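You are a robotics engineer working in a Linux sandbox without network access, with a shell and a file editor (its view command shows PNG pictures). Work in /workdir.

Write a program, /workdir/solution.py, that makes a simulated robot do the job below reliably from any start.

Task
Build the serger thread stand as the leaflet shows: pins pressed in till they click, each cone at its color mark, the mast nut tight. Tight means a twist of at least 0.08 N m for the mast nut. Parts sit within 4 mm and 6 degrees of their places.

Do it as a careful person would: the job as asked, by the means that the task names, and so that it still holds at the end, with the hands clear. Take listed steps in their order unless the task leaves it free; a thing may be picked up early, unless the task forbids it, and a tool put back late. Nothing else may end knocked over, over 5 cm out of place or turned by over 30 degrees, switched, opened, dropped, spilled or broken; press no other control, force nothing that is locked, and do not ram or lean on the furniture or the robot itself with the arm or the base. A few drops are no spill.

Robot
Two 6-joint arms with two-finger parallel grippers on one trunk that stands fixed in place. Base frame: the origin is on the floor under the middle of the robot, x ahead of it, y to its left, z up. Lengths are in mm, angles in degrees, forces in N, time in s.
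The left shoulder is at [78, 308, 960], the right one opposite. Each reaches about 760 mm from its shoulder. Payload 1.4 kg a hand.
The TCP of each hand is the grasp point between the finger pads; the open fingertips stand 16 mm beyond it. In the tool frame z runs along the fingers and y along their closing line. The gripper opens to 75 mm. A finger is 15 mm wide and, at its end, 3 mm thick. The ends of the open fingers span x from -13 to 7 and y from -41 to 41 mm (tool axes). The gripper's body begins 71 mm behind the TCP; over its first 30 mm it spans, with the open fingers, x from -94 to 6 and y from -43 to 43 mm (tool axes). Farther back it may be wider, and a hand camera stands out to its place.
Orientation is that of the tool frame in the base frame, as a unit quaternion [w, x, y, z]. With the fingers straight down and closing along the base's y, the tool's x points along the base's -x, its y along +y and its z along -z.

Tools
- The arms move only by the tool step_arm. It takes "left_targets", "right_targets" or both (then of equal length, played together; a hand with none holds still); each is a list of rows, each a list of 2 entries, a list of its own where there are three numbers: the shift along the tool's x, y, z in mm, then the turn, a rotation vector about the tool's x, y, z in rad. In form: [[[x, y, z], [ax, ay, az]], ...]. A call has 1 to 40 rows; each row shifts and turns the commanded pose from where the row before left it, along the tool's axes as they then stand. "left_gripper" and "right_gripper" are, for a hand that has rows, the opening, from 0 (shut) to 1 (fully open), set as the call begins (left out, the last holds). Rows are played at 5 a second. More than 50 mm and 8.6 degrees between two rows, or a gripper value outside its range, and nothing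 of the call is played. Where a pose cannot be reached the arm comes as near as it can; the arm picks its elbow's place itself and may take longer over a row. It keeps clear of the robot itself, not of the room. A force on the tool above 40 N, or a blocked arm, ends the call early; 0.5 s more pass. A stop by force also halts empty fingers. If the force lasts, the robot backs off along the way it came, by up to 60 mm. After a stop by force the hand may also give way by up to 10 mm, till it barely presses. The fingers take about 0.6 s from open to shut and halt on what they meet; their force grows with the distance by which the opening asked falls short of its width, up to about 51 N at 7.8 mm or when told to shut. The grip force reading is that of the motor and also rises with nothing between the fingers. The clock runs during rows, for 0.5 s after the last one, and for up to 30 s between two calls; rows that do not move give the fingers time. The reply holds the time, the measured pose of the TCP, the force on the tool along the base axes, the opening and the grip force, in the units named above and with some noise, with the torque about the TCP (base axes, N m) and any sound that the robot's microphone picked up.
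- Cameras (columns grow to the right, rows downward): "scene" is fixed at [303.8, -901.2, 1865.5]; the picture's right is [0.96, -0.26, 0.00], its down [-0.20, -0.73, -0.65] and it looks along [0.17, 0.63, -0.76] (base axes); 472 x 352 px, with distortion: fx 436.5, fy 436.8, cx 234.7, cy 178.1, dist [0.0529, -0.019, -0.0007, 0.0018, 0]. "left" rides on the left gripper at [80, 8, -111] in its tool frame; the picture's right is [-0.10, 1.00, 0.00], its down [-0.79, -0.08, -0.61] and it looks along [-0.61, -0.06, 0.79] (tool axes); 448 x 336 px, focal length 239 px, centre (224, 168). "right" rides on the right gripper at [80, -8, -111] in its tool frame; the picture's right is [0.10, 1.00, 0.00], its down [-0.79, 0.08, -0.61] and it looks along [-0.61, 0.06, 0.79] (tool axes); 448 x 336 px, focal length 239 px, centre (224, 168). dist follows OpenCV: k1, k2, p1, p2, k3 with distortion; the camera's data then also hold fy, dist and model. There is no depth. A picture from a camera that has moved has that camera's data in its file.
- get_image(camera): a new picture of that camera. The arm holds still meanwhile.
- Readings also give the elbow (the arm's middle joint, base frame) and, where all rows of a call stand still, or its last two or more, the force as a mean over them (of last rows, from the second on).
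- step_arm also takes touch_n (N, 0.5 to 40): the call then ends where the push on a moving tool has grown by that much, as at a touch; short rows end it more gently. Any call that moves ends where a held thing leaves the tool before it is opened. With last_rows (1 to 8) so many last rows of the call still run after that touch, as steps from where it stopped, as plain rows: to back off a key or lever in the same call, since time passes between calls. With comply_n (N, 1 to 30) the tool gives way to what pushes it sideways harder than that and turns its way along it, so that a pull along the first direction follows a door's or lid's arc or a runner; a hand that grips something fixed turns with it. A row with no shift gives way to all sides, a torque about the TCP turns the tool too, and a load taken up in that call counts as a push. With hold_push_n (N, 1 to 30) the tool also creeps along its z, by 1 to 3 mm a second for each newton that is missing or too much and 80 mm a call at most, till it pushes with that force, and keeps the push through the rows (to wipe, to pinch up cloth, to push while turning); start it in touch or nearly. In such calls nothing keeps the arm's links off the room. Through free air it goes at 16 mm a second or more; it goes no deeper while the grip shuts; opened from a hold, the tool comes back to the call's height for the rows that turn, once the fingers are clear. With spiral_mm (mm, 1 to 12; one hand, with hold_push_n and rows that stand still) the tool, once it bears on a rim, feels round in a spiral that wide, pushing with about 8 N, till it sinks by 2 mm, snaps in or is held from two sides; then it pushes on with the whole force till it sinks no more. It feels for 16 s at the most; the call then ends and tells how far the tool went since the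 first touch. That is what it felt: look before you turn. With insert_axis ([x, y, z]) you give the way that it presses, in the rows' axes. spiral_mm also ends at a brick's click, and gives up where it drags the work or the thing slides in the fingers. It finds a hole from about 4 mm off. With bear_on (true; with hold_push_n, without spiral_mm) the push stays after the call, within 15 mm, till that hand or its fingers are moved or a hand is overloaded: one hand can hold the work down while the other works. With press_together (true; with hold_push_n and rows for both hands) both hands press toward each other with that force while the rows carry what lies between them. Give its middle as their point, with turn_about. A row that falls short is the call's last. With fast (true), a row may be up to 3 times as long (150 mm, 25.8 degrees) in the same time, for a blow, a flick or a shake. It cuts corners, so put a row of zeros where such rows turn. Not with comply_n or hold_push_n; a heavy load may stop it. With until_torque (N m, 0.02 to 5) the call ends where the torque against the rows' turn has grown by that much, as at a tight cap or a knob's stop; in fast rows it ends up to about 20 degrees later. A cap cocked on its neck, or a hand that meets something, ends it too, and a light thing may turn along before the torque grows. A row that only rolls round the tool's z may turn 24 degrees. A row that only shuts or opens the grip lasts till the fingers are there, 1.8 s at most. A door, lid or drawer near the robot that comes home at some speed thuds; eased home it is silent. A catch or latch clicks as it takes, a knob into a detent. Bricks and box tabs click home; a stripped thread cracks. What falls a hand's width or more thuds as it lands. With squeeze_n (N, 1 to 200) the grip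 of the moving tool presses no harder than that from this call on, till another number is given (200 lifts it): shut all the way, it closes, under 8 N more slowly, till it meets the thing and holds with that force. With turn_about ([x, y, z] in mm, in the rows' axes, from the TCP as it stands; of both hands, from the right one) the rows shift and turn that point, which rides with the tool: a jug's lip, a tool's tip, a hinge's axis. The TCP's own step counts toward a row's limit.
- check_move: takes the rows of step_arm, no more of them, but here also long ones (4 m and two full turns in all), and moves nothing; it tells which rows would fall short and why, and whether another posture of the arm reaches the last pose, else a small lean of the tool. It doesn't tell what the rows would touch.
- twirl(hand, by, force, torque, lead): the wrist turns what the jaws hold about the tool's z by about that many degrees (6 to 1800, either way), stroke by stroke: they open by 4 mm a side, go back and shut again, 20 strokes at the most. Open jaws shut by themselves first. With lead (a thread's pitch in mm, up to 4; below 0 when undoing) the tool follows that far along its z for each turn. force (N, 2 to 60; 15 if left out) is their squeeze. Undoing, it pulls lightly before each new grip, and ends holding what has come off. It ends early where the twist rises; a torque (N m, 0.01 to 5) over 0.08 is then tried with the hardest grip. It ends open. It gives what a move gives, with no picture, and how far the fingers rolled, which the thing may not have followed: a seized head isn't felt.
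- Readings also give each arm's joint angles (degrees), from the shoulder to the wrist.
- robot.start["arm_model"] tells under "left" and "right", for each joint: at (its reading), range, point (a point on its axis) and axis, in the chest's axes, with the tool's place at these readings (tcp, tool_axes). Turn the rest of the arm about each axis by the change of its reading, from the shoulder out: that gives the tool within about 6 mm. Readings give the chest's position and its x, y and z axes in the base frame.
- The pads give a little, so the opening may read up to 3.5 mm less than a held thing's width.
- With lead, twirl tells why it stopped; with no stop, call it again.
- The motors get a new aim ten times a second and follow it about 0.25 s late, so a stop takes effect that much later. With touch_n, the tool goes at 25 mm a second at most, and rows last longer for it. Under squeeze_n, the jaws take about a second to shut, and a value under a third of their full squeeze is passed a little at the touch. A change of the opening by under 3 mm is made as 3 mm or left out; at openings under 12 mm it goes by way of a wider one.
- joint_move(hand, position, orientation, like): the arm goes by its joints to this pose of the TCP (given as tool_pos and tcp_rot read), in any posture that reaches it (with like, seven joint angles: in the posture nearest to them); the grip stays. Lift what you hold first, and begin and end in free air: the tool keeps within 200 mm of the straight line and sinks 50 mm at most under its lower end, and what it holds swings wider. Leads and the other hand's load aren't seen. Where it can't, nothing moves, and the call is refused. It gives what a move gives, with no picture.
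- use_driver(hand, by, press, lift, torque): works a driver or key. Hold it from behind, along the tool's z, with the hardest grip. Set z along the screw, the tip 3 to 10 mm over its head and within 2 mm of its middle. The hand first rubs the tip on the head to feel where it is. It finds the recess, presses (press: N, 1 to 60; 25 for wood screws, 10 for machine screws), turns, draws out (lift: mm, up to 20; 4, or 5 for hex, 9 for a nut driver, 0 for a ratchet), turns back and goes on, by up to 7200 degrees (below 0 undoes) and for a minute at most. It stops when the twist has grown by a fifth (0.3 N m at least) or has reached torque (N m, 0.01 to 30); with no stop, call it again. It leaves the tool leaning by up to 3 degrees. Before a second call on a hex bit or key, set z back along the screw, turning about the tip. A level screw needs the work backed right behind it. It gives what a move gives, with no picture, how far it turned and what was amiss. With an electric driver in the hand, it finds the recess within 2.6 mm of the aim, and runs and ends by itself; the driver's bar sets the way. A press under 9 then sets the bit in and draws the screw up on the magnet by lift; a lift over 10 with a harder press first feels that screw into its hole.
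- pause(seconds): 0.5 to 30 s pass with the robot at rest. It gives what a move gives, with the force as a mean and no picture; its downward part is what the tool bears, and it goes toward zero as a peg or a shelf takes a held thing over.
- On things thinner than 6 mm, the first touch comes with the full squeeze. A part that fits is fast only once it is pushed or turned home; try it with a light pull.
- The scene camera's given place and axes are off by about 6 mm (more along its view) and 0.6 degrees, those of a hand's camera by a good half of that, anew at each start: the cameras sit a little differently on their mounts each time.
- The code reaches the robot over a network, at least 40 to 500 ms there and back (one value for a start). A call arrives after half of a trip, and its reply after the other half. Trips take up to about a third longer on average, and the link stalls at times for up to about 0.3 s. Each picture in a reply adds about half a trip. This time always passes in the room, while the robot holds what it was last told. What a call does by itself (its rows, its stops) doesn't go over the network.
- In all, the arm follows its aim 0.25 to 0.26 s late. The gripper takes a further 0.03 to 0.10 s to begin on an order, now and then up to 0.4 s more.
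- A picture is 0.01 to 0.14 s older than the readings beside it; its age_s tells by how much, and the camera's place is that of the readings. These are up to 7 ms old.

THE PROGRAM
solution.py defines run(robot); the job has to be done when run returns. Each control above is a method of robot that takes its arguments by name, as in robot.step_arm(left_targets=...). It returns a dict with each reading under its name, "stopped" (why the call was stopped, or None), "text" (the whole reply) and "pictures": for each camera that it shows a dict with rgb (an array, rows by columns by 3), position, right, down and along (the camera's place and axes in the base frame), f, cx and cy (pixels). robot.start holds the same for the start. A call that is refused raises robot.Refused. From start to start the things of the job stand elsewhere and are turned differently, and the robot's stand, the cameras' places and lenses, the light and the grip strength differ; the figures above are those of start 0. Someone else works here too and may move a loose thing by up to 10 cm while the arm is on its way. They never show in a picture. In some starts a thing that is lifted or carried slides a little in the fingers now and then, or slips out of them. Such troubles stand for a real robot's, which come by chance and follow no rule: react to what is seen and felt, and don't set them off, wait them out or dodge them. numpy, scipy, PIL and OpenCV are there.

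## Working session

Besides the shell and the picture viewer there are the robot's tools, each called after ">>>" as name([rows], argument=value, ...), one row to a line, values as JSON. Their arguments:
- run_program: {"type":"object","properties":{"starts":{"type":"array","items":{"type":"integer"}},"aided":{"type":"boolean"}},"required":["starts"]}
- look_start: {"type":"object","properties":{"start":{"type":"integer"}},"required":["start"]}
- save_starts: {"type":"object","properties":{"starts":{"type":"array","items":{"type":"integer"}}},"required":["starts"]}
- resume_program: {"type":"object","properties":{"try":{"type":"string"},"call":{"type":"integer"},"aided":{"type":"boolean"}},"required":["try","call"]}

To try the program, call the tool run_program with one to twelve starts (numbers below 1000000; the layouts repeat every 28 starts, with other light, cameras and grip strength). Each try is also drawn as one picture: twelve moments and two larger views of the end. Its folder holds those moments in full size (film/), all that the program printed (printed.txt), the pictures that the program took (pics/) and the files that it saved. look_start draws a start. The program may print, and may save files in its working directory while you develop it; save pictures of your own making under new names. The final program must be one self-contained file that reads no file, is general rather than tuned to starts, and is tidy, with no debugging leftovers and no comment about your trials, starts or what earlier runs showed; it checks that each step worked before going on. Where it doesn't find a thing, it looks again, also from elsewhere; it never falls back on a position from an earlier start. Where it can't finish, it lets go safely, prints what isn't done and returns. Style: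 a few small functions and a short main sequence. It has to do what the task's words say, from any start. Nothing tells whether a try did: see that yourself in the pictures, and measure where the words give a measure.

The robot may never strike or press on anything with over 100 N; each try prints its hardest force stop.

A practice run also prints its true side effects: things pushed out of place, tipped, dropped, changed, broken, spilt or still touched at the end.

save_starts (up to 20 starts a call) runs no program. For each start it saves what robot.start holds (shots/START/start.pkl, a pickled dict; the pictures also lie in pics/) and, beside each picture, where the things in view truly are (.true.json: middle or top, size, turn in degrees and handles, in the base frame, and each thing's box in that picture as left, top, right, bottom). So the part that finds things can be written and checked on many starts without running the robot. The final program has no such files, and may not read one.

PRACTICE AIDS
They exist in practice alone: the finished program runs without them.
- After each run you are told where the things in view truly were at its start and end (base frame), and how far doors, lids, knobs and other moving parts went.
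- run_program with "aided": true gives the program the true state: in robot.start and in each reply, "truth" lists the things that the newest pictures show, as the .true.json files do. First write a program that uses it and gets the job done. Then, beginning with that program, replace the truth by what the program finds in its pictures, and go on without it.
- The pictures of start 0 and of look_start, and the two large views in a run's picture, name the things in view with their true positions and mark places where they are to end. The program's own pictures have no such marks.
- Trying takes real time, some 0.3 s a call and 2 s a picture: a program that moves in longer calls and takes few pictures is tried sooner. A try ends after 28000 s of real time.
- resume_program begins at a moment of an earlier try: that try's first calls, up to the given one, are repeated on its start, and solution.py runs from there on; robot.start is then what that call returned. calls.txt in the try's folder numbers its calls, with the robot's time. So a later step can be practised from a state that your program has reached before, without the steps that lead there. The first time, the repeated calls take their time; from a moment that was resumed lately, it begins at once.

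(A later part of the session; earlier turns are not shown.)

```bash
cd /workdir && cat src/e_plan.py src/f_do.py
```

```text
# ---------------------------------------------------------------- grasps and plans

# For each kind: the turn about its axis that leaves it the same, and where to grip it (place, width, cost).
GRIPS = {
    'pin': (15, [(shift(z=74), 11.4, 0), (shift(z=50), 11.4, .1), (shift(z=26), 11.4, .15)]),
    'holder': (15, [(shift(z=20), 39, 0)]),
    'cone': (15, [(shift(z=72), 46, 0), (shift(z=38), 52, .1), (shift(z=16), 55, .2), (shift(z=7), 55, .25)]),
    'mast': (90, [(shift(z=z), 18.6, cost) for z, cost in ((97, .03), (80, 0), (45, .1))]),
    'extension': (90, [(shift(z=82), 19.4, 0), (shift(z=40), 11.8, .1), (shift(z=15), 11.8, .15)]),
    'bar': (180, [(shift(0, y, 6) @ way, width, abs(y) / 600) for y in (-97, -32, 32, 97)
                  for way, width in ((turn('z', 90), 20.2), (turn('x', 90), 12), (turn('x', -90), 12))]),
    'nut': (15, [(shift(z=10), 27, 0)]),
}
SPARE = 22  # by how much the fingers open wider than a part
Grasp = namedtuple('Grasp', 'arm tool width')
Plan = namedtuple('Plan', 'score first second meeting')


def spins(kind):
    return turn('z', np.arange(0, 360, GRIPS[kind][0]))


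@functools.lru_cache(None)
def grasps(kind):
    """All tool poses in a part's frame (spin, variant), and each variant's width and cost."""
    table, part = [], Shape(SHAPES[kind])
    for (place, width, cost), back in itertools.product(GRIPS[kind][1], (0, 6, 11)):
        tools = place @ turn('y', np.arange(0, 360, 6)) @ shift(z=-back)
        gaps = part.gaps(carried(tools, np.vstack([hand_balls(width + 2, 0), (70, 0, -98, 40)])))
        table += [(tool, width, cost + back / 80) for tool in tools[gaps > 0]]
    tools, widths, costs = map(np.array, zip(*table))
    return spins(kind)[:, None] @ tools, widths, costs


def rate(arm, tools, widths, rise, part, force=0):
    """How well an arm can work at these tool poses, come to them, rise and press: up to 1; below 0 it can't."""
    q, room = arm.rough(np.array([tools, tools @ shift(z=-45), shift(z=rise) @ tools]))
    room, score = room.min(0), np.full(tools.shape[:-2], -1.)
    obstacles = [b for b in arm.obstacles(part, arm.other) if b.kind != 'leaflet']
    for width in np.unique(widths):
        some = (room > 2) & (widths == width)
        if some.any():
            gap = clearance(arm.outline(q[:, some], min(width + SPARE, 75))[0], obstacles).min(0)
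            score[some] = np.where(gap > 1, np.minimum(room[some] / 12, 1) * np.minimum(.5 + gap / 14, 1), -1)
    across = (-arm.side * apply(inv(arm.parent.pose), tools[..., None, :3, 3])[..., 0, 1]).clip(0)
    ease = 1 - .0015 * abs(q[0, ..., 4:]).sum(-1) - across / 2000 - .15 * (1 + tools[..., 2, 2])
    if force:
        ease *= np.minimum(strength(arm, q[0], tools[..., None, :3, 3]) / force, 1) ** 2
    return np.where(score > 0, score * ease, -1)


def strength(arm, q, point):
    """The downward force that the wrist can keep up without being taken for blocked."""
    torques = arm.levers(q, point)
    spare = np.where(torques > 0, LIMITS[1] - q, q - LIMITS[0]) / GIVE
    return (np.minimum(spare, 3.7) / (abs(torques) + 1e-6))[..., 3:].min(-1)


def ratings(part, pose, rise, force=0):
    """For both arms: the score of every grasp of the part at this pose."""
    tools, widths, costs = grasps(part.kind)
    return [rate(arm, pose @ tools, widths, rise, part, force) * (1 - costs) for arm in part.world.arms]


def plan_direct(part, here, there):
    tools, widths, _ = grasps(part.kind)
    for arm, a, b in zip(part.world.arms, here, there):
        scores = a.clip(0) * b.max(0).clip(0)
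        spin, k = np.unravel_index(scores.argmax(), scores.shape)
        yield Plan(np.sqrt(scores.max()), Grasp(arm, tools[spin, k], widths[k]), None, None)


def meeting(first, second, part):
    """A pose in the air at which both hands reach their grasps of the part, and how well they do."""
    world = part.world
    poses = shift(*world.random.uniform((280, -100, 930), (480, 100, 1100), (1200, 3)).T)
    poses[:, :3, :3] = Rotation.from_quat(world.random.normal(size=(1200, 4))).as_matrix()
    poses = world.trunk.pose @ poses @ shift(*-part.middle)
    reached = [g.arm.rough(np.array([poses @ g.tool, poses @ g.tool @ shift(z=-60)])) for g in (first, second)]
    score = np.min([room.min(0) for _, room in reached], axis=0).clip(None, 25) / 25 - poses[:, 2, 3] / 2000
    for k in np.argsort(-score)[:8]:
        balls = np.vstack([g.arm.outline(q[0, k], 75)[0] for g, (q, _) in zip((first, second), reached)])
        if clearance(np.vstack([balls, carried(poses[k], part.balls())]), first.arm.obstacles(part, second.arm)) > 19:
            return score[k], poses[k]
    return -1, None


def plan_handover(part, here, there):
    tools, widths, _ = grasps(part.kind)
    random, wide = part.world.random, min(widths.max() + SPARE, 75)
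    swept = Shape(hand(widths.min()) + fingers(wide))
    for giver, a, b in zip(part.world.arms, here, there[::-1]):
        if min(a.max(), b.max()) <= 0:
            continue
        i, j = (random.choice(np.flatnonzero(s.max(0) > 0), 2500) for s in (a, b))
        firsts, seconds = tools[a.argmax(0)[i], i], tools[random.integers(len(tools), size=2500), j]
        apart = shift(z=np.array([[0], [0], [45]])) @ inv(firsts) @ seconds @ shift(z=np.array([[0], [-45], [0]]))
        gap = swept.gaps(carried(apart, np.vstack([hand_balls(w, -giver.side) for w in (widths.min(), wide)]))).min(0)
        scores = np.sqrt(a.max(0)[i] * b.max(0)[j]) * np.minimum(.3 + gap / 15, 1) * (gap > 1)
        for k in np.argsort(-scores)[:30]:
            if scores[k] > 0:
                first, second = Grasp(giver, firsts[k], widths[i[k]]), Grasp(giver.other, seconds[k], widths[j[k]])
                ease, pose = meeting(first, second, part)
                yield Plan(.7 * scores[k] * min(ease + .3, 1), first, second, pose)


def plan(part, here, there, enough=.45):
    """The best way to take a part from one place to another, with one hand or from hand to hand."""
    best = max(plan_direct(part, here, there), key=lambda p: p.score)
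    if best.score < enough:
        best = max([best, *plan_handover(part, here, there)], key=lambda p: p.score)
    return best


def rests(part):
    """Free places on the mat, between the arms, where a part can be put down."""
    world, lies = part.world, part.kind in ('pin', 'mast', 'extension')
    middle = world.trunk.pose[:2, 3] + (400, 0)
    others = [b for b in world.present() if b is not part and b.kind not in ('mat', 'ground', 'hand')]
    spots = grid(np.arange(-140, 141, 10), np.arange(-380, 381, 20))
    poses = shift(*spots.T) @ (shift(z=part.high[0]) @ turn('x', 90) if lies else shift()) @ shift(z=-part.middle[2] * lies)
    gaps = clearance(carried(poses, part.balls() + (0, 0, 0, 20)), others)
    costs = np.where(gaps > -5, norm(spots - middle, axis=1) - 5 * gaps, np.inf)
    for _ in range(6):
        k = costs.argmin()
        if costs[k] < np.inf:
            yield poses[k]
        costs[norm(spots - spots[k], axis=1) < 70] = np.inf


def plan_relay(part, here, there):
    """The best place to put a part down on its way, and the plan to get it there."""
    options = [(0, None, None)]
    for rest in rests(part):
        middle = ratings(part, rest, 30)
        second = plan(part, middle, there)
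        if second.score > options[-1][0]:
            first = plan(part, here, middle)
            options = sorted(options + [(min(first.score, second.score), first, rest)], key=lambda o: o[0])
        if options[-1][0] > .5:
            break
    return options[-1]


# ---------------------------------------------------------------- handling

# How a part goes on: how far above its seat it meets its mate, the sink that proves that it is in, the force
# for feeling that, the greatest force for pressing it home, and by how many degrees it is turned to and fro.
Fit = namedtuple('Fit', 'rim sink probe press yaw')
FITS = {'pin': Fit(12, 2.5, 7, 34, 0), 'holder': Fit(80, 8, 2, 4, 0), 'cone': Fit(76, 8, 2, 5, 0),
        'mast': Fit(22, 7, 4, 12, 2), 'extension': Fit(20, 7, 4, 12, 2), 'bar': Fit(22, 7, 2, 8, 3),
        'nut': Fit(4, 2, 2, 3, 8)}


def look(arm, *loose):
    """Takes a picture and updates the map. What the fingers hold may have slid between them, a little or far."""
    world, shot = arm.world, arm.snap()
    held = [a.load for a in world.arms if a.load]
    for part in set(loose) & set(world.parts) - set(held):
        world.cov[part.slot, part.slot] += spread(.3, .4)
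    loose = list(dict.fromkeys([*held, *loose]))
    for size in 1, 5:
        for part in held:
            A = adjoint(inv(part.local))
            world.cov[part.slot, part.slot] += A @ spread((1.2, .1, 1.2), (.2, 1.5, .2)) @ A.T * size ** 2
        world.update(shot, arm.camera, [b for b in world.fixed + world.parts if b.known and b not in loose], loose)
        if not any(part.seen > 15 and part.match < .45 for part in held):
            break
    return shot


def watch(arm, part):
    """Looks at a part and its neighbours. Those that are no longer where they were are taken off the map."""
    if look(arm, part).pose is None:
        raise Trouble('cannot make out the scene round the ' + part.kind)
    near = [p for p in arm.world.parts if p.known and not (p.done or p.parent) and norm((p.pose - part.pose)[:3, 3]) < 170]
    moved = [p for p in near if p.seen > 15 and p.match < .3]
    for p in moved:
        p.known = False
    if moved:
        raise Trouble('a %s has moved' % moved[0].kind)


def seize(grasp, part):
    """Closes in on a part, from above and looking on the way, and grips it."""
    arm = grasp.arm
    arm.span = grasp.width
    arm.grip(arm.span + SPARE)
    above = shift(z=np.array([80, 60, 40])) @ part.pose @ grasp.tool @ shift(z=-55)
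    q, room = arm.rough(above)
    for pose in above[(room > 2) & (clearance(arm.outline(q, 75)[0], arm.obstacles()) > 19) & (part.parent is None)][:1]:
        arm.travel(pose)
        watch(arm, part)
    arm.travel(part.pose @ grasp.tool @ shift(z=-55))
    for back in (20, 0):
        watch(arm, part)
        arm.line(part.pose @ grasp.tool @ shift(z=-back))
        arm.settle(part.pose @ grasp.tool @ shift(z=-back))
    watch(arm, part)
    arm.settle(part.pose @ grasp.tool, 1.5)
    arm.grip(0)
    if abs(arm.opening + 1 - grasp.width) > 4.5:
        part.known = part.parent is not None
        raise Trouble('missed the ' + part.kind)
    part.put(part.pose, spread(1.2, 1.5), arm)
    arm.load = part


def let_go(arm):
    arm.load, arm.trim = None, np.zeros(6)
    arm.grip(max(arm.opening + 4, arm.span + SPARE))
    arm.line(arm.pose @ shift(z=-50))


def fetch(part, how):
    """Picks a part up and, if the plan says so, hands it over. Returns the arm that holds it."""
    arm = how.first.arm
    arm.other.park()
    seize(how.first, part)
    arm.line(shift(z=35) @ arm.pose, 7)
    look(arm)
    if how.second:
        arm.travel(how.meeting @ inv(part.local))
        look(arm)
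        seize(how.second, part)
        let_go(arm)
        arm.park()
        arm = arm.other
        look(arm)
    return arm


def suits(arm, pose, rise, force=0):
    """Of the poses that are the same for the held part: how well the best one suits the arm, and its turn."""
    part = arm.load
    scores = rate(arm, pose @ spins(part.kind) @ inv(part.local), np.full(len(spins(part.kind)), arm.opening), rise, part, force)
    return scores.max(), spins(part.kind)[scores.argmax()]


class Mating:
    """The moves that put a held part onto or into its host."""

    def __init__(self, arm, host, seat):
        self.arm, self.part, self.host, self.fit = arm, arm.load, host, FITS[arm.load.kind]
        score, spin = suits(arm, host.pose @ seat, self.fit.rim + 10, self.fit.press)
        self.seat, self.offset = seat @ spin, (0, 0)
        if score <= 0:
            unload(arm)
            raise Trouble('cannot bring the %s to its place with this grip' % self.part.kind)

    def tool(self, height, lean=(0, 0, 0)):
        rim = self.host.pose @ self.seat @ shift(*self.offset, self.fit.rim)
        return rim @ twist(np.r_[0, 0, 0, np.radians(lean)]) @ shift(z=height - self.fit.rim) @ inv(self.part.local)

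    def height(self):
        return (inv(self.host.pose @ self.seat) @ self.part.pose)[2, 3]

    def stray(self, mm):
        self.offset = self.arm.world.random.normal(size=2).clip(-2, 2) * mm

    def hover(self):
        self.arm.approach(self.tool(self.fit.rim + 4), self.part.local[:3, 3])

    def push(self, heights, force, rock=0.):
        """Pushes the part to these heights, rocking it by some degrees."""
        a = np.arange(len(heights)) * np.pi / 3
        leans = np.c_[np.cos(a), np.sin(a), self.fit.yaw * np.sin(a * .75)] * rock
        leans[-1] = 0
        point = (self.host.pose @ self.seat)[:3, 3] + (0, 0, self.fit.rim)
        force = min(force, strength(self.arm, self.arm.rough(self.tool(0))[0], point))
        return self.arm.follow([self.tool(h, lean) for h, lean in zip(heights, leans)], force, point)

    def engage(self):
        """Feels for the hole at the spot that the camera gives, then around it."""
        rim, sink = self.fit.rim, self.fit.sink
        self.arm.travel(self.tool(rim + 25))
        look(self.arm, self.host)
        self.arm.line(self.tool(rim + 12))
        for k in range(24):
            self.stray(min(.25 * k, 1.8))
            if k % 3 == 0:
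                self.hover()
                look(self.arm, self.host)
            self.hover()
            self.push(rim + np.array([2, 0, -2]), 0)
            self.push(np.linspace(rim - 2, rim - sink - 4, 10), self.fit.probe, .7)
            if self.height() < rim - sink:
                return
        raise Trouble('the %s does not go on' % self.part.kind)

    def lower(self):
        """Slides the part down, easing it off and aside where it catches, and presses until it clicks or is home."""
        for k in range(25):
            before = self.height()
            if before < 9.5:
                break
            self.push(np.linspace(before, max(before - 18, 0), 9), self.fit.probe, .5)
            if self.height() > before - 2:
                self.stray(1.2)
                self.push([self.height() + 3] * 5 + [self.height() + 1, self.height() - 1], 0)
        for force in np.r_[np.arange(10, self.fit.press, 5), [self.fit.press] * 3]:
            text = self.push([max(self.height() - 4, 0)] * 14, force, 1.2)
            if 'snap' in text or self.part.kind != 'pin' and self.height() < 2.5:
                return
        raise Trouble('the %s does not go home' % self.part.kind)


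def put_down(arm, rest):
    part = arm.load
    score, spin = suits(arm, rest, 30)
    if score <= 0:
        raise Trouble('cannot put the %s down there' % part.kind)
    rest = rest @ spin
    arm.travel(shift(z=30) @ rest @ inv(part.local))
    look(arm)
    arm.line(shift(z=12) @ rest @ inv(part.local))
    arm.approach(shift(z=5) @ rest @ inv(part.local), part.local[:3, 3], 1.5)
    arm.follow([shift(z=z) @ rest @ inv(part.local) for z in (3, 1, 0, -1, -2, -2)], 1, rest[:3, 3])
    part.put(rest, spread((3, 3, .5), 2))
    let_go(arm)
    watch(arm, part)


def unload(arm):
    """Puts what a hand holds down on a free place."""
    for rest in rests(arm.load):
        if suits(arm, rest, 30)[0] > 0:
            return put_down(arm, rest)
    raise Trouble('no place to put the %s down' % arm.load.kind)


def bring(parts, goal):
    """Gets the handiest of these parts into a hand that can take it to the goal."""
    fit = FITS[parts[0].kind]
    there = ratings(parts[0], goal, fit.rim + 10, fit.press)
    options = [(part, ratings(part, part.pose, 30)) for part in parts]
    part, here = max(options, key=lambda o: max(p.score for p in plan_direct(*o, there)) + .2 * np.max(o[1]))
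    how = plan(part, here, there)
    if how.score < .6 and (how.score < .3 or part.kind in ('holder', 'cone')):
        score, first, rest = plan_relay(part, here, there)
        if score > how.score + .12:
            put_down(fetch(part, first), rest)
            how = plan(part, ratings(part, part.pose, 30), there)
    if how.score <= 0:
        raise Trouble('cannot reach the ' + part.kind)
    return fetch(part, how)


def sits(part, goal):
    miss = inv(goal) @ part.pose
    return norm(miss[:2, 3]) < 3.5 and -8 < miss[2, 3] < 3.5 and miss[2, 2] > np.cos(np.radians(6))


def mount(arm, host, seat):
    """Puts the held part on its seat, lets go and sees that it sits there."""
    part, mating = arm.load, Mating(arm, host, seat)
    mating.engage()
    mating.lower()
    part.put(host.pose @ mating.seat, spread(.7, .7))
    let_go(arm)
    watch(arm, part)
    if not sits(part, host.pose @ seat):
        raise Trouble('the %s does not sit right' % part.kind)


def heading(T):
    """By how many degrees a bar is turned from the board's y."""
    return (np.degrees(np.arctan2(T[1, 0], T[0, 0])) + 90) % 180 - 90


def plan_strokes(nut, seat):
    """The grasp that turns the nut farthest in one go, at the start of its stroke, and the stroke's angle."""
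    tools, widths, _ = grasps('nut')
    options = []
    for arm, scores in zip(nut.world.arms, ratings(nut, seat, 12)):
        worst = scores
        for steps in range(1, 9):
            worst = np.minimum(worst, np.roll(scores, steps, 0))
            spin, k = np.unravel_index(worst.argmax(), worst.shape)
            options.append((worst.max() * steps ** .7, Grasp(arm, tools[spin, k], widths[k]), steps * GRIPS['nut'][0]))
    score, grasp, angle = max(options, key=lambda o: o[0])
    if score <= 0:
        raise Trouble('cannot reach the nut to turn it')
    return grasp, angle


def look_at_top(arm, nut, bar):
    """The mast has play: it sways and turns with the nut."""
    for part, doubt in ((nut, spread(1.2, .5)), (bar, spread((1.5, 1.5, .3), (.7, .7, 3)))):
        arm.world.cov[part.slot, part.slot] += doubt
    look(arm, nut, bar)


def tighten(nut, bar):
    """Screws the nut down in strokes until its twist has risen twice, and sets the bar straight again."""
    seat = shift(*bar.pose[:3, 3]) @ shift(z=bar.high[2])
    (arm, grasp, _), angle = plan_strokes(nut, seat)
    arm.other.park()
    arm.span = 27
    arm.grip(27 + SPARE)
    arm.travel(seat @ shift(z=12) @ grasp @ shift(z=-45))
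    look_at_top(arm, nut, bar)
    arm.line(seat @ shift(z=14) @ grasp)
    twists, tight = [], 0
    for k in range(int(11 * 360 / angle)):
        height = np.clip(nut.pose[2, 3] - seat[2, 3], 0, 7)
        tool = lambda degrees, rise=0: seat @ turn('z', degrees) @ shift(z=height + rise) @ grasp
        arm.approach(tool(0), inv(grasp)[:3, 3], 1.5)
        arm.grip(0, 25)
        if arm.opening < 22:
            nut.known = False
            raise Trouble('missed the nut')
        with contextlib.suppress(Trouble):
            arm.follow(tool(np.linspace(0, -angle, angle // 5 + 1)), 2, seat[:3, 3])
        twists.append(arm.torque[2])
        tight = tight + 1 if height < 1.2 and twists[-1] > np.median(twists[:8]) + .08 else 0
        end = -angle
        for _ in range(3 * (tight > 1)):
            look_at_top(arm, nut, bar)
            end += np.clip(-1.5 - heading(bar.pose), 0, 8)
            arm.follow([tool(end)] * 2)
        arm.grip(27 + SPARE)
        arm.follow(tool(np.linspace(end, 0, angle // 6), 9))
        if k % 2 == 0 or tight > 1:
            look_at_top(arm, nut, bar)
        if tight > 1 and abs(heading(bar.pose) + 1.5) < 3:
            arm.trim = np.zeros(6)
            arm.line(arm.pose @ shift(z=-50))
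            return
    raise Trouble('the nut does not get tight')
```

```bash
cd /workdir && cat src/g_find.py src/h_main.py
```

```text
# ---------------------------------------------------------------- finding things

def fixture(world, kind, solids, parent=None):
    body = Body(world, kind, shift(), spread(0, 0), parent)
    Shape.__init__(body, solids)
    return body


def mat_pose(arms, shots):
    """The rectangle that covers the most pink and the least wood, in the robot's frame."""
    uv, votes, bins = grid(np.arange(4, 448, 6), np.arange(4, 336, 6)), [], np.arange(-1200, 1201, 10)
    for arm, shot in zip(arms, shots):
        camera = arm.local @ arm.camera.local
        rays = np.c_[(uv - CENTRE) / FOCAL, np.ones(len(uv))] @ camera[:3, :3].T
        pink, wood, _, dark = (sample(shot.colours, layer, uv) for layer in range(4))
        points = camera[:3, 3] + rays * (HEIGHT - camera[2, 3]) / rays[:, 2:]
        votes.append(np.c_[points, pink - wood - .15][(rays[:, 2] < -.2) & (dark == 0)])
    votes, options = np.vstack(votes), []
    for yaw in range(-30, 31, 3):
        x, y, _ = apply(turn('z', -yaw), votes[:, :3]).T
        cells = np.histogram2d(x, y, (bins, bins), weights=votes[:, 3])[0]
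        cover = cv2.GaussianBlur(cv2.boxFilter(cells, -1, (MAT[1] // 5, MAT[0] // 5), normalize=False), (0, 0), 1.5)
        i, j = np.unravel_index(cover.argmax(), cover.shape)
        options.append((cover.max(), turn('z', yaw) @ shift(bins[i], bins[j], HEIGHT)))
    return max(options, key=lambda o: o[0])[1]


def find_board(world, shots):
    """Finds the mat with the base and the racks on it, from higher up if need be."""
    for attempt in range(6):
        board = mat_pose(world.arms, shots)
        world.trunk.put(inv(board), adjoint(board) @ spread((20, 20, 3), (.3, .3, 3)) @ adjoint(board).T)
        for body in world.fixed:
            body.known = True
        if all(world.update(shot, arm.camera, world.fixed, []) for arm, shot in zip(world.arms, shots)):
            return
        for body in world.fixed:
            body.known = False
        for arm in world.arms:
            arm.travel(world.trunk.pose @ shift(280, arm.side * (180 + 40 * attempt), 1070) @ turn('y', -4 * attempt) @ DOWN)
        shots = [arm.snap() for arm in world.arms]
    raise Trouble('cannot find the base')


def map_world(robot):
    """Sets up the map: the arms, their cameras by the fingers in view, the board and what has to be kept clear of."""
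    world = World()
    world.trunk = Body(world, 'trunk', shift(), spread(0, 0))
    world.arms = [Arm(world, robot, world.trunk, name) for name in ('left', 'right')]
    world.fixed, world.parts = [fixture(world, kind, SHAPES[kind]) for kind in ('mat', 'racks', 'base')], []
    shots = [Shot(robot.start['pictures'][arm.name]['rgb']) for arm in world.arms]
    for arm, shot in zip(world.arms, shots):
        tips = fixture(world, 'fingers', fingers(arm.opening), arm)
        for _ in range(2):
            world.update(shot, arm.camera, [tips], [])
        tips.known = False
    find_board(world, shots)
    fixture(world, 'ground', [box((-205, 600), (-700, 700), (-60, TABLE), 500), box((-175, 175), (-420, 420), (-60, -.2), 500)])
    fixture(world, 'ground', [box((-100, 165), (-460, 460), (500, 861), 500)], world.trunk)
    fixture(world, 'leaflet', [box((230, 600), (-400, 220), (TABLE, 300), 500)])
    return world, shots


def view(arm, target, swing=0, tilt=0, distance=330, floor=150):
    """Looks at the target, with the hand swung round it and tilted by about so many degrees."""
    turns, tilts, far = arm.world.random.uniform((-80, -15, .7), (80, 55, 1.5), (2000, 3)).T
    x, y, _ = target - (arm.parent.pose @ arm.root)[:3, 3]
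    cameras = turn('z', np.degrees(np.arctan2(y, x)) + turns) @ turn('y', -tilts) @ DOWN @ arm.camera.local
    cameras[:, :3, 3] = target - distance * far[:, None] * (cameras[:, :3, :3] @ (0, -.3, .95))
    tools = cameras @ inv(arm.camera.local)
    q, room = arm.rough(tools)
    costs = abs(turns - swing) / 50 + abs(tilts - tilt) / 50 + 3 * abs(far - 1) + (10 - room).clip(0) / 5
    for k in np.argsort(np.where((room > 4) & (tools[:, 2, 3] > floor), costs, np.inf))[:60]:
        if room[k] > 4 and clearance(arm.outline(q[k], arm.opening)[0], arm.obstacles()) > 19:
            arm.travel(tools[k])
            shot = look(arm)
            return None if shot.pose is None else shot


CELL, STOREY = 5, 7  # the search's steps across the table and upward
CELLS = np.stack(np.meshgrid(np.arange(-195, 400, CELL), np.arange(-545, 560, CELL), indexing='ij'), -1)


def top_at(x, y):
    """The height of the table, the mat or the base."""
    return np.select([(abs(x - ROW) < 50) & (abs(y) < 180), (abs(x) < MAT[0]) & (abs(y) < MAT[1])], [DECK, 0], TABLE)


@functools.lru_cache(None)
def postures(kind):
    """Each way in which a part can rest on a top: its poses by heading, with points inside it and around it."""
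    shape, random = Shape(SHAPES[kind]), np.random.default_rng(0)
    hull = Solid(np.vstack([s.corners for s in shape.solids]) - shape.middle, 500)
    points = random.uniform(shape.low - 14, shape.high + 14, (5000, 3))
    depth, found = np.min([s.distance(points) for s in shape.solids], axis=0), []
    for ray in (0, 0, -1), (1, 0, 0), (0, 0, 1):
        *normal, drop = hull.planes[(hull.planes[:, :3] @ ray / -hull.planes[:, 3]).argmax()]
        axis = unit(np.cross(normal, (0, 0, -1)) + (1e-6, 0, 0))
        pose = twist(np.r_[0, 0, -drop, axis * np.arccos(-normal[2])]) @ shift(*-shape.middle)
        step = np.clip(450 / norm(apply(pose, shape.edges[:, :3])[:, :2], axis=1).max(), 0, 30)
        around = points[(depth > 7) & (depth < 14) & (apply(pose, points)[:, 2] > 2)]
        found.append((turn('z', np.arange(0, GRIPS[kind][0] if ray[2] else 360, step)) @ pose, points[depth < -2.5][:40], around[:40]))
    return found


def colour_space(part, shots, storeys):
    """For places above the top: the share of the pictures that show the part's colour there."""
    world, heights = part.world, np.arange(storeys)[:, None, None] * STOREY + top_at(*CELLS.T).T
    points = np.c_[np.tile(CELLS.reshape(-1, 2), (storeys, 1)), heights.ravel()]
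    seen = [apply(inv(shot.pose), points) for shot in shots]
    inside = np.array([(abs(pixels(p) - CENTRE) < CENTRE).all(1) & (p[:, 2] > 0) for p in seen])
    hits = inside * np.array([sample(shot.colours, part.layer, pixels(p)) for shot, p in zip(shots, seen)])
    some = np.flatnonzero(hits.any(0))
    things = [b for b in world.present() if b.kind != 'hand']
    for k, shot in enumerate(shots):
        eye, ahead = shot.pose[:3, 3], some[inside[k, some]]
        inside[k, ahead] = ~covered(eye, points[ahead], things + shot.hands)
        ahead = np.flatnonzero(hits[k] * inside[k])
        inside[k, ahead] = ~covered(eye, 3 * points[ahead] - 2 * eye, [b for b in things if b.colour == part.colour])
    return ((hits * inside).sum(0) / (inside.sum(0) + .3)).reshape(heights.shape).astype(np.float32)


def guesses(part, shots, near):
    """For each posture, the poses at which the part would fill a patch of its colour best, either way round."""
    kinds = postures(part.kind)
    space = np.pad(colour_space(part, shots, int(max(part.high[2], 2 * part.high[0]) + 18) // STOREY), ((0, 2), (40, 40), (40, 40)))
    for poses, inside, around in kinds:
        scores = np.zeros((len(poses), *CELLS.shape[:2]), np.float32)
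        for score, pose in zip(scores, poses):
            for points, weight in (inside, 1), (around, -.6):
                for i, j, k in (apply(pose, points) / (CELL, CELL, STOREY) + (40.5, 40.5, .5)).astype(int):
                    score += space[k, i:i + score.shape[0], j:j + score.shape[1]] * np.float32(weight / len(points))
        best = scores.max(0) * ((CELLS[..., 0] < 235) | (CELLS[..., 1] > 190))
        best *= 1 if near is None else norm(CELLS - near[:2], axis=2) < 150
        for _ in range(3):
            i, j = np.unravel_index(best.argmax(), best.shape)
            for way in (0, 180)[:1 + (abs(poses[0, 2, 2]) < .9)] if best[i, j] > .25 else ():
                yield shift(*CELLS[i, j], top_at(*CELLS[i, j])) @ turn('z', way) @ poses[scores[:, i, j].argmax()]
            best[norm(CELLS - CELLS[i, j], axis=2) < 35] = 0


def sight(part, shot):
    """What a picture would show of a part. Edges within its silhouette count less."""
    T, others = inv(shot.pose) @ part.pose, [b for b in part.world.present() if b.kind != 'hand'] + shot.hands
    points, normals, weights, layers = part.world.visible(shot.pose, part, others)
    beside = 2 * (apply(T, points) + np.c_[normals, 0 * weights] * 2)
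    inner = covered(shot.pose[:3, 3], apply(shot.pose, beside), [part])
    return shot, T, points, normals, weights * np.where(inner, .3, 1), layers


def refine(part, pose, shots):
    """Fits a guessed pose to the pictures that show the most of it; returns its score and the pose.
    Free on a level top the part cannot tilt; on a step or against something it can."""
    others = [b for b in part.world.present() if b.kind not in ('mat', 'ground', 'leaflet', 'hand')]
    balls, turns = part.balls(), 900 / norm(part.high - part.low)
    tops = top_at(*(apply(pose, balls[:, :3])[:, :2] * [[[1.02]], [[.98]]]).T)
    level = np.ptp(tops) == 0 and clearance(carried(shift(z=6) @ pose, balls), others) > 2
    doubt = spread((6, 6, .4), (.5, .5, turns)) if level else spread((6, 6, 5), turns)
    for size in 1, .7, .5, .3:
        part.local = pose
        sights = sorted([sight(part, shot) for shot in shots], key=lambda s: -s[4].sum())[:4]
        sights = [s for s in sights if s[4].sum() > 5]
        if not sights:
            return 0, pose
        A = adjoint(inv(pose) @ shift(*apply(pose, [part.middle])[0]))
        step, score = part.world.climb(A @ doubt @ A.T * size ** 2, sights, 200)
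        pose, shots = pose @ twist(step), [s[0] for s in sights]
    score *= (1 - 8 / (8 + sum(s[4].sum() for s in sights))) * (1 if len(sights) > 1 else .55)
    return score - .03 * (1 - pose[2, 2]) - .1 * max(-4 - clearance(carried(pose, balls), others), 0), pose


def locate(part, shots, near=None, hints=()):
    """Searches the pictures for a part; returns whether it is on the map now."""
    part.known, before = False, part.local
    options = [refine(part, pose, shots) for pose in (*hints, *guesses(part, shots, near))] if shots else []
    score, pose = max([(.3, before), *options], key=lambda o: o[0])
    if part.kind == 'bar' and pose[2, 2] < 0:
        pose = pose @ shift(z=part.high[2]) @ turn('y', 180)
    part.put(pose, spread(1.5, 150 / norm(part.high - part.low)))
    part.known = score > .6
    return part.known


def bore_shows(nut, shot):
    """Above 0 if a picture shows the nut's bore on the face where the map has it, below 0 if on the other one."""
    T = inv(shot.pose) @ nut.pose
    eye = inv(T)[:3, 3]
    z = nut.high[2] * (eye[2] > 0)
    disc, ring = grid(range(-3, 4), range(-3, 4), [z]), apply(turn('z', np.arange(0, 360, 30)), [(7.5, 0, z)])[:, 0]
    inner, outer = (sample(shot.rgb.mean(2)[None], 0, pixels(apply(T, points))) for points in (disc, ring))
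    dark = np.clip(.7 - np.percentile(inner, 15) / (np.percentile(outer, 30) + 1), -.25, .5)
    return max(abs(unit(eye - (0, 0, z))[2]) - .35, 0) * (-dark if z else dark)


def read_marks(world, shots):
    """The colour of the mark at each hole."""
    points, votes = grid([2], np.add.outer(HOLES, (-8, 0, 8)).ravel(), [DECK + .5]), 0
    for shot in shots:
        seen = apply(inv(shot.pose), points)
        shown = (abs(pixels(seen) - CENTRE) < CENTRE).all(1) & ~covered(shot.pose[:3, 3], points, world.present())
        votes += np.array([sample(shot.colours, list(COLOURS).index(c), pixels(seen)) * shown for c in THREADS])
    votes = votes.reshape(4, 4, 3).sum(2)
    return [THREADS[k] for k in max(itertools.permutations(range(4)), key=lambda order: votes[order, range(4)].sum())]


SPOTS = [(-70, 170, 0), (20, 310, -40), (220, 300, -10), (80, 330, 35),
         (-70, -150, 0), (20, -300, 40), (130, -330, 0), (-60, -380, -30)]


def survey(world, vary=0):
    """Pictures of the whole table."""
    shots = []
    for x, y, swing in SPOTS + vary * world.random.normal(size=(len(SPOTS), 3)):
        arm = world.arms[int(y < 0)]
        arm.other.park()
        shots.append(view(arm, np.array([x, y, 0]), swing, vary))
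    return [shot for shot in shots if shot]


def circle(part, distance, floor):
    """Pictures of a part's place from four sides."""
    world, target = part.world, apply(part.pose, [part.middle])[0]
    arm = world.arms[int(target[1] < world.trunk.pose[1, 3])]
    arm.other.park()
    shots = [view(arm, target, swing, tilt, distance, floor) for swing, tilt in ((-60, 30), (0, 0), (0, 35), (60, 30))]
    return [shot for shot in shots if shot]


def search(part, *hints):
    """Looks for a part round the place where it was last, then all over the table. The nut is seen from close by."""
    for attempt in range(4):
        hints = (part.pose, *hints)
        if attempt:
            locate(part, survey(part.world, 12 * attempt))
            part.known = False
        found = locate(part, circle(part, 300, 150), part.pose[:3, 3], hints)
        if found and part.kind == 'nut':
            shots = circle(part, 150, 35)
            found = locate(part, shots, part.pose[:3, 3], [part.pose])
            if sum(bore_shows(part, shot) for shot in shots) < 0:
                part.local = part.pose @ shift(z=part.high[2]) @ turn('x', 180)
        if found:
            return
    raise Trouble('cannot find the ' + part.kind)


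# ---------------------------------------------------------------- the job

def take_stock(world, shots):
    """Puts the parts on the map; returns the colours of the marks."""
    racked = [('pin', shift(*xy, 2)) for xy in RACK] + [(kind, shift(*xy)) for kind, xy in BLOCKS.items()]
    world.parts += [Body(world, kind, pose, spread(.5, .5)) for kind, pose in racked]
    shots = shots + survey(world)
    for kind, colour in [('cone', c) for c in THREADS] + [('bar', 'white')] + [('holder', 'white')] * 4 + [('nut', 'dark')]:
        part = Body(world, kind, shift(), spread(0, 0))
        part.colour = colour
        world.parts.append(part)
        locate(part, shots)
    return read_marks(world, shots)


def get_clear(world):
    """After a trouble: notes what has left the fingers, opens the empty hands and takes both hands up."""
    world.arms[0].call('pause', seconds=1)
    for arm in sorted(world.arms, key=lambda a: bool(a.load)):
        arm.trim = np.zeros(6)
        if arm.has_dropped():
            arm.load.put(arm.load.pose, spread(0, 0))
            arm.load.known, arm.load = False, None
        if not arm.load and clearance(arm.outline(arm.q, arm.opening)[0], world.parts) < 15:
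            let_go(arm)
        poses = shift(z=np.arange(110, 0, -10)) @ arm.pose
        for pose, q, room in zip(poses, *arm.rough(poses)):
            if room > 1 and pose[2, 3] < 290 and (arm.load or arm.free(arm.q, q, 2)):
                arm.line(pose, 6)
                break


def persist(step, world, *arguments):
    """Does a step, and tries it again from a safe place if it goes wrong."""
    for _ in range(6):
        try:
            return step(world, *arguments)
        except Trouble as trouble:
            print('Trouble:', trouble)
            with contextlib.suppress(Trouble):
                get_clear(world)
    raise Trouble('too many tries at one step')


def install(world, kind, host, seat, colour=None):
    """Puts a part of this kind on its seat, which is given in the host's frame, and returns it."""
    parts = [p for p in world.parts if p.kind == kind and not p.done and colour in (None, p.colour)]
    arm = next((a for a in world.arms if a.load), None)
    if not arm:
        for part in world.parts:
            if not part.known:
                search(part, *[host.pose @ seat] * (part in parts))
    if arm or not any(sits(part, host.pose @ seat) for part in parts):
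        mount(arm or bring(parts, host.pose @ seat), host, seat)
    part = next(p for p in parts if sits(p, host.pose @ seat))
    part.done = True
    return part


def fasten(world, extension, bar):
    nut = next(p for p in world.parts if p.kind == 'nut')
    install(world, 'nut', extension, shift(z=107.8))
    nut.done = False
    tighten(nut, bar)
    nut.done = True


def build(world, colours):
    pins = [persist(install, world, 'pin', world.fixed[2], shift(ROW, y, DECK - 12)) for y in HOLES]
    for pin in pins:
        persist(install, world, 'holder', pin, shift(z=12))
    for pin, colour in zip(pins, colours):
        persist(install, world, 'cone', pin, shift(z=15.9), colour)
    mast = persist(install, world, 'mast', world.fixed[2], shift(ROW, 0, 22))
    extension = persist(install, world, 'extension', mast, shift(z=90))
    lengthwise = turn('z', -90 * round(np.degrees(np.arctan2(extension.pose[1, 0], extension.pose[0, 0])) / 90))
    bar = persist(install, world, 'bar', extension, shift(z=89.8) @ lengthwise)
    world.parts[-1].known = False
    persist(fasten, world, extension, bar)


def withdraw(world):
    """Puts down what the hands still hold and takes them away."""
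    for arm in world.arms:
        with contextlib.suppress(Trouble):
            if arm.load:
                unload(arm)
        with contextlib.suppress(Trouble):
            arm.park()


def run(robot):
    try:
        world, shots = map_world(robot)
    except Trouble as trouble:
        return print('Nothing is done:', trouble)
    try:
        build(world, take_stock(world, shots))
        print('The stand is built.')
    except Trouble as trouble:
        print('Gave up: %s. Not in place or not tight: %s.' % (trouble, ', '.join(p.kind for p in world.parts if not p.done)))
    withdraw(world)
```

```bash
cd /workdir && cat src/x_dbg.py src/x_log.py src/x_run.py; cat brief.py stats.py lib.py mont.py; ls; ls runs 2>/dev/null | tail -5
```

```text
# ---- development only
import pickle, time, sys, types, glob, os, traceback
from PIL import Image
np.set_printoptions(precision=2, suppress=True, linewidth=200)
NAMES = {'cone holder': 'holder', 'serger cone': 'cone', 'spool pin': 'pin', 'steel mast': 'mast', 'mast extension': 'extension',
         'thread guide bar': 'bar', 'mast nut': 'nut'}
COUNT = [0]
def deg(T):
    return untwist(T) * [1, 1, 1, 57.3, 57.3, 57.3]
def overlay(world, shot, tag=''):
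    im = cv2.resize(shot.rgb, None, fx=2, fy=2, interpolation=cv2.INTER_CUBIC)
    for b in world.present():
        if b.kind in ('hand', 'ground', 'leaflet'): continue
        p = world.visible(shot.pose, b)[0]
        for u, v in (pixels(apply(inv(shot.pose) @ b.pose, p)) + .5) * 2 - .5:
            cv2.circle(im, (int(u * 16), int(v * 16)), 9, (255, 0, 0) if b.parent is None else (0, 255, 0), -1, cv2.LINE_AA, 4)
    im = np.ascontiguousarray(im[::-1, ::-1]); cv2.putText(im, '%d %s' % (COUNT[0], tag), (5, 25), 0, .8, (255, 255, 0), 2)
    Image.fromarray(im).save('o%03d.jpg' % COUNT[0], quality=88); COUNT[0] += 1

class Proxy:
    def __init__(self, robot, n=0): self._r, self.start, self.Refused, self.n, self.last, self.truth = robot, robot.start, robot.Refused, n, robot.start, []
    def __getattr__(self, k):
        def f(**a):
            r = getattr(self._r, k)(**a); self.n += 1
            if 't' in r: self.last = r
            if 'truth' in r: self.truth = r['truth']
            odd = [l for l in r['text'].split('\n') if k != 'get_image' and not l.startswith(('left', 'right', 'chest', 't:', 'stops so', 'stopped in', 'truth')) and l.strip()]
            if odd or r.get('stopped'): print('      #%d %s: %s | %s' % (self.n, k, r.get('stopped'), ' '.join(odd)[:300]))
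            return r
        return f

class Pick(pickle.Pickler):
    def persistent_id(self, o):
        if isinstance(o, Proxy): return 'robot'
        if isinstance(o, type) and globals().get(o.__name__) is o: return 'class ' + o.__name__
def checkpoint(w, tag):
    n = w.arms[0].robot.n
    with open('ck%04d.pkl' % n, 'wb') as f: Pick(f).dump((w, COUNT[0]))
    print('CHECKPOINT', n, tag, 't', w.arms[0].robot.last['t'])
def restore(robot, folder, n):
    proxy = Proxy(robot, n)
    class U(pickle.Unpickler):
        def persistent_load(self, k): return proxy if k == 'robot' else globals()[k[6:]]
    w, COUNT[0] = U(open('/workdir/runs/%s/ck%04d.pkl' % (folder, n), 'rb')).load()
    return w

def wrap(owner, name, after=None, before=None):
    get = (lambda: owner[name]) if isinstance(owner, dict) else (lambda: getattr(owner, name))
    f = get()
    def g(*a, **k):
        s = before(*a, **k) if before else None
        r = f(*a, **k)
        if after: after(r, s, *a, **k)
        return r
    if isinstance(owner, dict): owner[name] = g
    else: setattr(owner, name, g)

def terr(b):
    w = b.world; ts = [t for t in w.arms[0].robot.truth if NAMES.get(t['name']) == b.kind and 'centre' in t]
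    if not ts or w.o is None: return -1
    return min(norm(t['centre'] - w.o - apply(b.pose, [b.middle])[0]) for t in ts)
def _look(shot, s, arm, *loose):
    w = arm.world; bs = list(dict.fromkeys(w.fixed + list(loose) + [a.load for a in w.arms if a.load]))
    print('  look', COUNT[0], '#%d' % arm.robot.n, arm.name, 'tool', deg(inv(s[0]) @ arm.pose), ' '.join('%s %.2f' % (b.kind, b.match) for b in w.fixed if b.seen > 4),
          *['| %s m%.2f s%.0f e%.1f %s' % (b.kind, b.match, b.seen, terr(b), deg(inv(s[1][b]) @ b.local)) for b in bs if b not in w.fixed and b in s[1]],
          *['| low %s%s m%.2f s%.0f e%.1f' % (b.kind, '*' * b.done, b.match, b.seen, terr(b)) for b in w.parts if b.known and b not in bs and b.seen > 10 and b.match < .45])
    if shot.pose is None: print('  NO FIT'); shot.pose = arm.camera.pose; overlay(w, shot, arm.name); shot.pose = None
    else: overlay(w, shot, arm.name)
wrap(globals(), 'look', _look, lambda arm, *l: (arm.pose, {b: b.local for b in arm.world.parts}))
def _rel(m): return deg(inv(m.host.pose @ m.seat) @ m.part.pose)
wrap(Mating, 'hover', lambda r, s, m: print('    hover', np.array(m.offset), _rel(m), 'calls', m.arm.robot.n - s, 'trim', m.arm.trim), lambda m: m.arm.robot.n)
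wrap(Mating, 'push', lambda r, s, m, h, f, rock=0: print('    push #%d to %.1f with %.0f:' % (m.arm.robot.n, h[-1], f), _rel(m), 'F', m.arm.force, 'open', m.arm.opening))
wrap(globals(), 'seize', lambda r, s, g, p: print('   seized', p.kind, 'width', g.arm.opening, 'of', g.width, 'miss', deg(inv(p.pose @ g.tool) @ g.arm.pose)))
def _gr(g, p): return '%s at %s dir %s w %.0f' % (g.arm.name, g.tool[:3, 3].round(), g.tool[:3, 2], g.width) if g else ''
wrap(globals(), 'fetch', None, lambda p, how: print(' fetch', p.kind, p.pose[:3, 3].round(), 'score %.2f' % how.score, _gr(how.first, p), '->', _gr(how.second, p), '' if how.meeting is None else how.meeting[:3, 3].round()))
wrap(globals(), 'put_down', None, lambda arm, rest: print(' put down at', rest[:3, 3]))
wrap(globals(), 'plan_strokes', lambda r, s, nut, seat: print(' strokes', _gr(r[0], nut), r[1]))
wrap(globals(), 'look_at_top', lambda r, s, arm, nut, bar: print('    top: nut', nut.pose[:3, 3], 'bar', bar.pose[:3, 3], 'heading %.1f' % heading(bar.pose)))
def _follow(r, s, arm, poses, force=0, point=0):
    if len(poses) > 8 and force == 2 and not arm.load: print('    stroke #%d torque' % arm.robot.n, arm.torque, 'miss', deg(inv(poses[-1]) @ arm.pose), 'open', arm.opening)
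wrap(Arm, 'follow', _follow)
SCORES = []
wrap(globals(), 'refine', lambda r, s, *a: SCORES.append(r[0]))
def _locate(r, s, part, shots, *a, **k):
    print(' locate', part.kind, part.colour, r, np.sort(SCORES)[::-1][:3], apply(part.pose, [part.middle])[0].round(), 'axis', part.pose[:3, 2], 'e%.1f' % terr(part)); SCORES.clear()
wrap(globals(), 'locate', _locate)
wrap(globals(), 'read_marks', lambda r, s, *a: print(' marks', r))
wrap(globals(), 'bore_shows', lambda r, s, *a: print('    bore %.2f' % r))

RESUME = None
_run, _persist, _map, _stock, STEP = run, persist, map_world, take_stock, [0]
def persist(step, w, *a):
    STEP[0] += 1
    if STEP[0] <= len(w.results): return w.results[STEP[0] - 1]
    checkpoint(w, 'step %d' % STEP[0])
    w.results.append(_persist(step, w, *a)); return w.results[-1]
def map_world(robot):
    if RESUME: return restore(robot, *RESUME), None
    World.o = None
    w, shots = _map(Proxy(robot)); w.results = []
    m = [t['centre'] for t in robot.start.get('truth', []) if t['name'] == 'steel mast']
    w.o = np.array([m[0][0] + 65, m[0][1] + 240, 751.]) if m else None
    return w, shots
def take_stock(w, shots):
    if not RESUME: w.colours = _stock(w, shots)
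    return w.colours
def run(robot):
    try: _run(robot)
    except Exception: traceback.print_exc(file=sys.stdout)
    for _ in range(2500): print(end=' ')
import sys,re,glob
kinds=sys.argv[2].split(',') if len(sys.argv)>2 else None
for d in sorted(glob.glob('runs/%s*'%sys.argv[1])):
    out='== '+d; on=kinds is None; last='';prev=None;n=0
    for l in open(d+'/printed.txt'):
        t=None
        if l.startswith(' fetch'):
            m=re.search(r'fetch (\w+).*score (\S+) (.)',l); on=kinds is None or m[1] in kinds; t='\n %s %s %s%s w%s:'%(m[1],m[2],m[3],'>' if re.search(r'-> [lr]',l) else '',re.findall(r' w (\d+)',l)[-1])
        elif l.startswith('    push'):
            m=re.search(r'to (\S+) with (\d+): \[(.*?)\]',l)
            if int(m[2]): t=' %s@%.0f'%(m[2],float(m[3].split()[2]))
        elif 'snap' in l: t=' SNAP'
        elif l.startswith('    stroke'): t=' %.2f'%float(re.search(r'torque \[(.*?)\]',l)[1].split(',')[2])
        elif l.startswith('    top'): m=re.search(r'nut \[(.*?)\].*heading (\S+)',l); t=' (%.1f %s)'%(float(m[1].split()[2])-213.8,m[2])
        elif l.startswith('  look'): last=l.split()[1]
        elif l.startswith(('   seized',)): t=' o'+last
        elif l.startswith(('    hover','CHECK',' locate',' marks','    bore')) or not l.strip(): pass
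        else: t='\n   [o%s] '%last+l.strip()[:110]
        if t and on:
            if t==prev: n+=1
            else: out+=('x%d'%(n+1) if n else '')+t; n=0
            prev=t
    print(out+('x%d'%(n+1) if n else ''))
import re,glob,sys,numpy as np,collections
D=collections.defaultdict(list)
for f in glob.glob('runs/%s*/printed.txt'%sys.argv[1]):
    for l in open(f):
        for m in re.finditer(r'\| (\w+) m(\S+) s(\d+) e(\S+)',l): D[m[1]].append(tuple(map(float,m.groups()[1:])))
for k,v in D.items():
    v=np.array(v); g=v[(v[:,1]>15)&(v[:,2]>=0)&(v[:,2]<3)]; b=v[(v[:,1]>15)&(v[:,2]>=5)]
    print(k,len(v),'good',len(g),np.percentile(g[:,0],[0,1,5,25,50]).round(2),'bad',len(b),np.percentile(b[:,0],[10,50,90]).round(2) if len(b) else '', 'err',np.percentile(v[v[:,2]>=0,2],[50,90,99]).round(1))
import sys,time,json
exec(''.join(open('/workdir/src/'+f).read() for f in ('a_geo.py','b_shapes.py','c_map.py','d_arm.py','e_plan.py','f_do.py','g_find.py','h_main.py','x_dbg.py')))
import tools as tl
def ck(folder,n):
    class U(pickle.Unpickler):
        def persistent_load(self, k): return None if k == 'robot' else globals()[k[6:]]
    return U(open('/workdir/runs/%s/ck%04d.pkl' % (folder, n), 'rb')).load()[0]
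def setpic(arm,folder,n,opening=None):
    fn=sorted([f for f in glob.glob('/workdir/runs/%s/pics/*.json'%folder) if '/000_' not in f and 'true' not in f],key=lambda f:int(f.split('/')[-1].split('_')[0]))[n]; assert arm.name in fn
    c=json.load(open(fn))
    C=shift(*c['position']); C[:3,:3]=Rotation.from_matrix(np.c_[c['right'],c['down'],c['along']]).as_matrix()
    along, right = unit(np.array([-80, -8. * arm.side, 104])), unit(np.array([-8. * arm.side, 80, 0]))
    mount = shift(80, 8 * arm.side, -111); mount[:3, :3] = np.c_[right, np.cross(along, right), along]
    T=C@inv(mount); x,y,z,w=Rotation.from_matrix(T[:3,:3]).as_quat(); n_=arm.name
    arm.read({n_+'_tcp_rot':[w,x,y,z],n_+'_tool_pos':T[:3,3],n_+'_contact_force':[0,0,0],n_+'_joint angles':0,n_+'_wrist_torque':0,n_+'_opening':opening or arm.opening})
    return Shot(np.array(Image.open(fn[:-4]+'png'))[...,:3])
import sys,glob
from tools import *
d=sys.argv[1]; ids=[int(a) for a in sys.argv[3:]]; cols=int(sys.argv[2])
ims=[np.array(Image.open(glob.glob(f'runs/{d}*/o{i:03d}.jpg')[0])) for i in ids]
g=grid(ims,cols)
if g.shape[1]>1900: g=cv2.resize(g,None,fx=1900/g.shape[1],fy=1900/g.shape[1],interpolation=cv2.INTER_AREA)
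save(g,'a')
__pycache__
ba.py
brief.py
build.sh
crop.py
err.py
err2.py
errs.pkl
fba.py
kin.py
lib.py
model0.py
mont.py
old
ov.py
par.json
pics
poses.pkl
runs
shots
solution.py
src
start0
stats.py
t1.py
t10.py
t11.py
t12.py
t13.py
t14.py
t15.py
t16.py
t17.py
t18.py
t19.py
t2.py
t20.py
t21.py
t3.py
t4.py
t5.py
t6.py
t7.py
t8.py
t9.py
tools.py
v
vis.py
025_start71
025_start72
025_start74
025_start78
025_start80
```

```bash
cd /workdir && ls runs/025_start63 | head -20; ls runs/025_start63 | wc -l; head -5 runs/025_start63/calls.txt | cut -c1-400; python brief.py 025_start63 | cut -c1-260 | tail -40; python brief.py 025_start65 | cut -c1-260 | tail -30
```

```text
calls.txt
ck0019.pkl
ck0058.pkl
ck0097.pkl
ck0135.pkl
ck0167.pkl
ck0201.pkl
ck0254.pkl
ck0520.pkl
film
film.png
o000.jpg
o001.jpg
o002.jpg
o003.jpg
o004.jpg
o005.jpg
o006.jpg
o007.jpg
o008.jpg
188
1 2.2 s joint_move
2 4.4 s step_arm
3 4.7 s get_image
4 7.6 s step_arm
5 7.9 s get_image
== runs/025_start63
 pin 0.99 l w11: o11 7@13 7@6 10@5 SNAP 15@2
 pin 0.99 l w11: o19 7@13 7@6 10@5 SNAP 15@1
 pin 0.98 l w11: o27 7@12 7@5 10@4 SNAP 15@-0
 pin 0.99 l w11: o35 7@6 10@5 SNAP 15@0
 holder 0.92 r w39: o43 2@61 2@38 2@17 2@0 4@1
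 holder 0.89 l w39:
   [o49] Trouble: a holder has moved
 holder 0.84 l w39: o56 2@64 2@42 2@21 2@1 4@-1
 holder 0.89 r w39:
   [o64] Trouble: missed the holder
   [o104] Trouble: cannot find the holder
 holder 0.89 r w39:
   [o134] #479 step_arm: stopped in row 9 (right hand): the force on the tool passed its limit at 40 N (the readings are
   [o134] Trouble: the right arm was stopped: stopped in row 9 (right hand): the force on the tool passed its limit at 4
 holder 0.89 r w39: o138 2@67 2@44 2@23 2@2 4@1
 holder 0.72 l w39:
   [o143] Trouble: a mast has moved
 holder 0.87 l w39:
   [o149] Trouble: a extension has moved
 holder 0.87 l w39:
   [o155] Trouble: a extension has moved
 holder 0.87 l w39:
   [o161] Trouble: a extension has moved
 holder 0.87 l w39:
   [o167] Trouble: a extension has moved
 holder 0.87 l w39:
   [o173] Trouble: a extension has moved
   [o173] Gave up: too many tries at one step. Not in place or not tight: mast, extension, cone, cone, cone, cone, bar, 
== runs/025_start65
 pin 0.98 l w11: o11 7@6 10@5 SNAP 15@2
 pin 0.99 l w11: o19 7@6 10@5 SNAP 15@1
 pin 0.95 l w11: o27 7@7 10@5 15@4 SNAP 20@1
 pin 0.99 l w11: o35 7@13 7@7 10@6 SNAP 15@2
 holder 0.91 r w39: o43 2@68 2@46 2@25 2@3 4@2
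 holder 0.88 r w39: o51 2@66 2@47 2@24 2@6 4@3 4@2
 holder 0.90 r w39: o58 2@68 2@48 2@26 2@6 4@2
 holder 0.73 r w39: o66 2@59 2@34 2@13 2@2 4@2
 cone 0.97 l w46: o74 2@60 2@38 2@19 2@1 5@1
 cone 0.99 l w46: o82
   [o83] #345 step_arm: stopped in row 4 (left hand): the held thing left the tool; the commanded pose is now the measu
   [o83] Trouble: the left arm was stopped: stopped in row 4 (left hand): the held thing left the tool; the commanded p
 cone 0.99 l w46: o91 2@64 2@45 2@26 2@5 5@0
 cone 0.93 l w46: o99 2@59 2@35 2@13 2@1 5@1
 cone 0.99 l w46: o107 2@64 2@44 2@24 2@3 5@0
 mast 0.91 r w19: o115 4@22 4@11 4@1 10@4 12@2
 extension 0.91 r w19: o123 4@10 4@1 10@3 12@1
 bar 0.39 l> w20: o131 o136 2@13 2@11x3 2@1 8@0
 nut 0.65 r w27:
   [o151] Trouble: missed the nut
   [o191] Trouble: cannot find the nut
   [o230] Trouble: cannot find the nut
   [o249] Trouble: cannot reach the nutx3
   [o249] Gave up: too many tries at one step. Not in place or not tight: nut.
```

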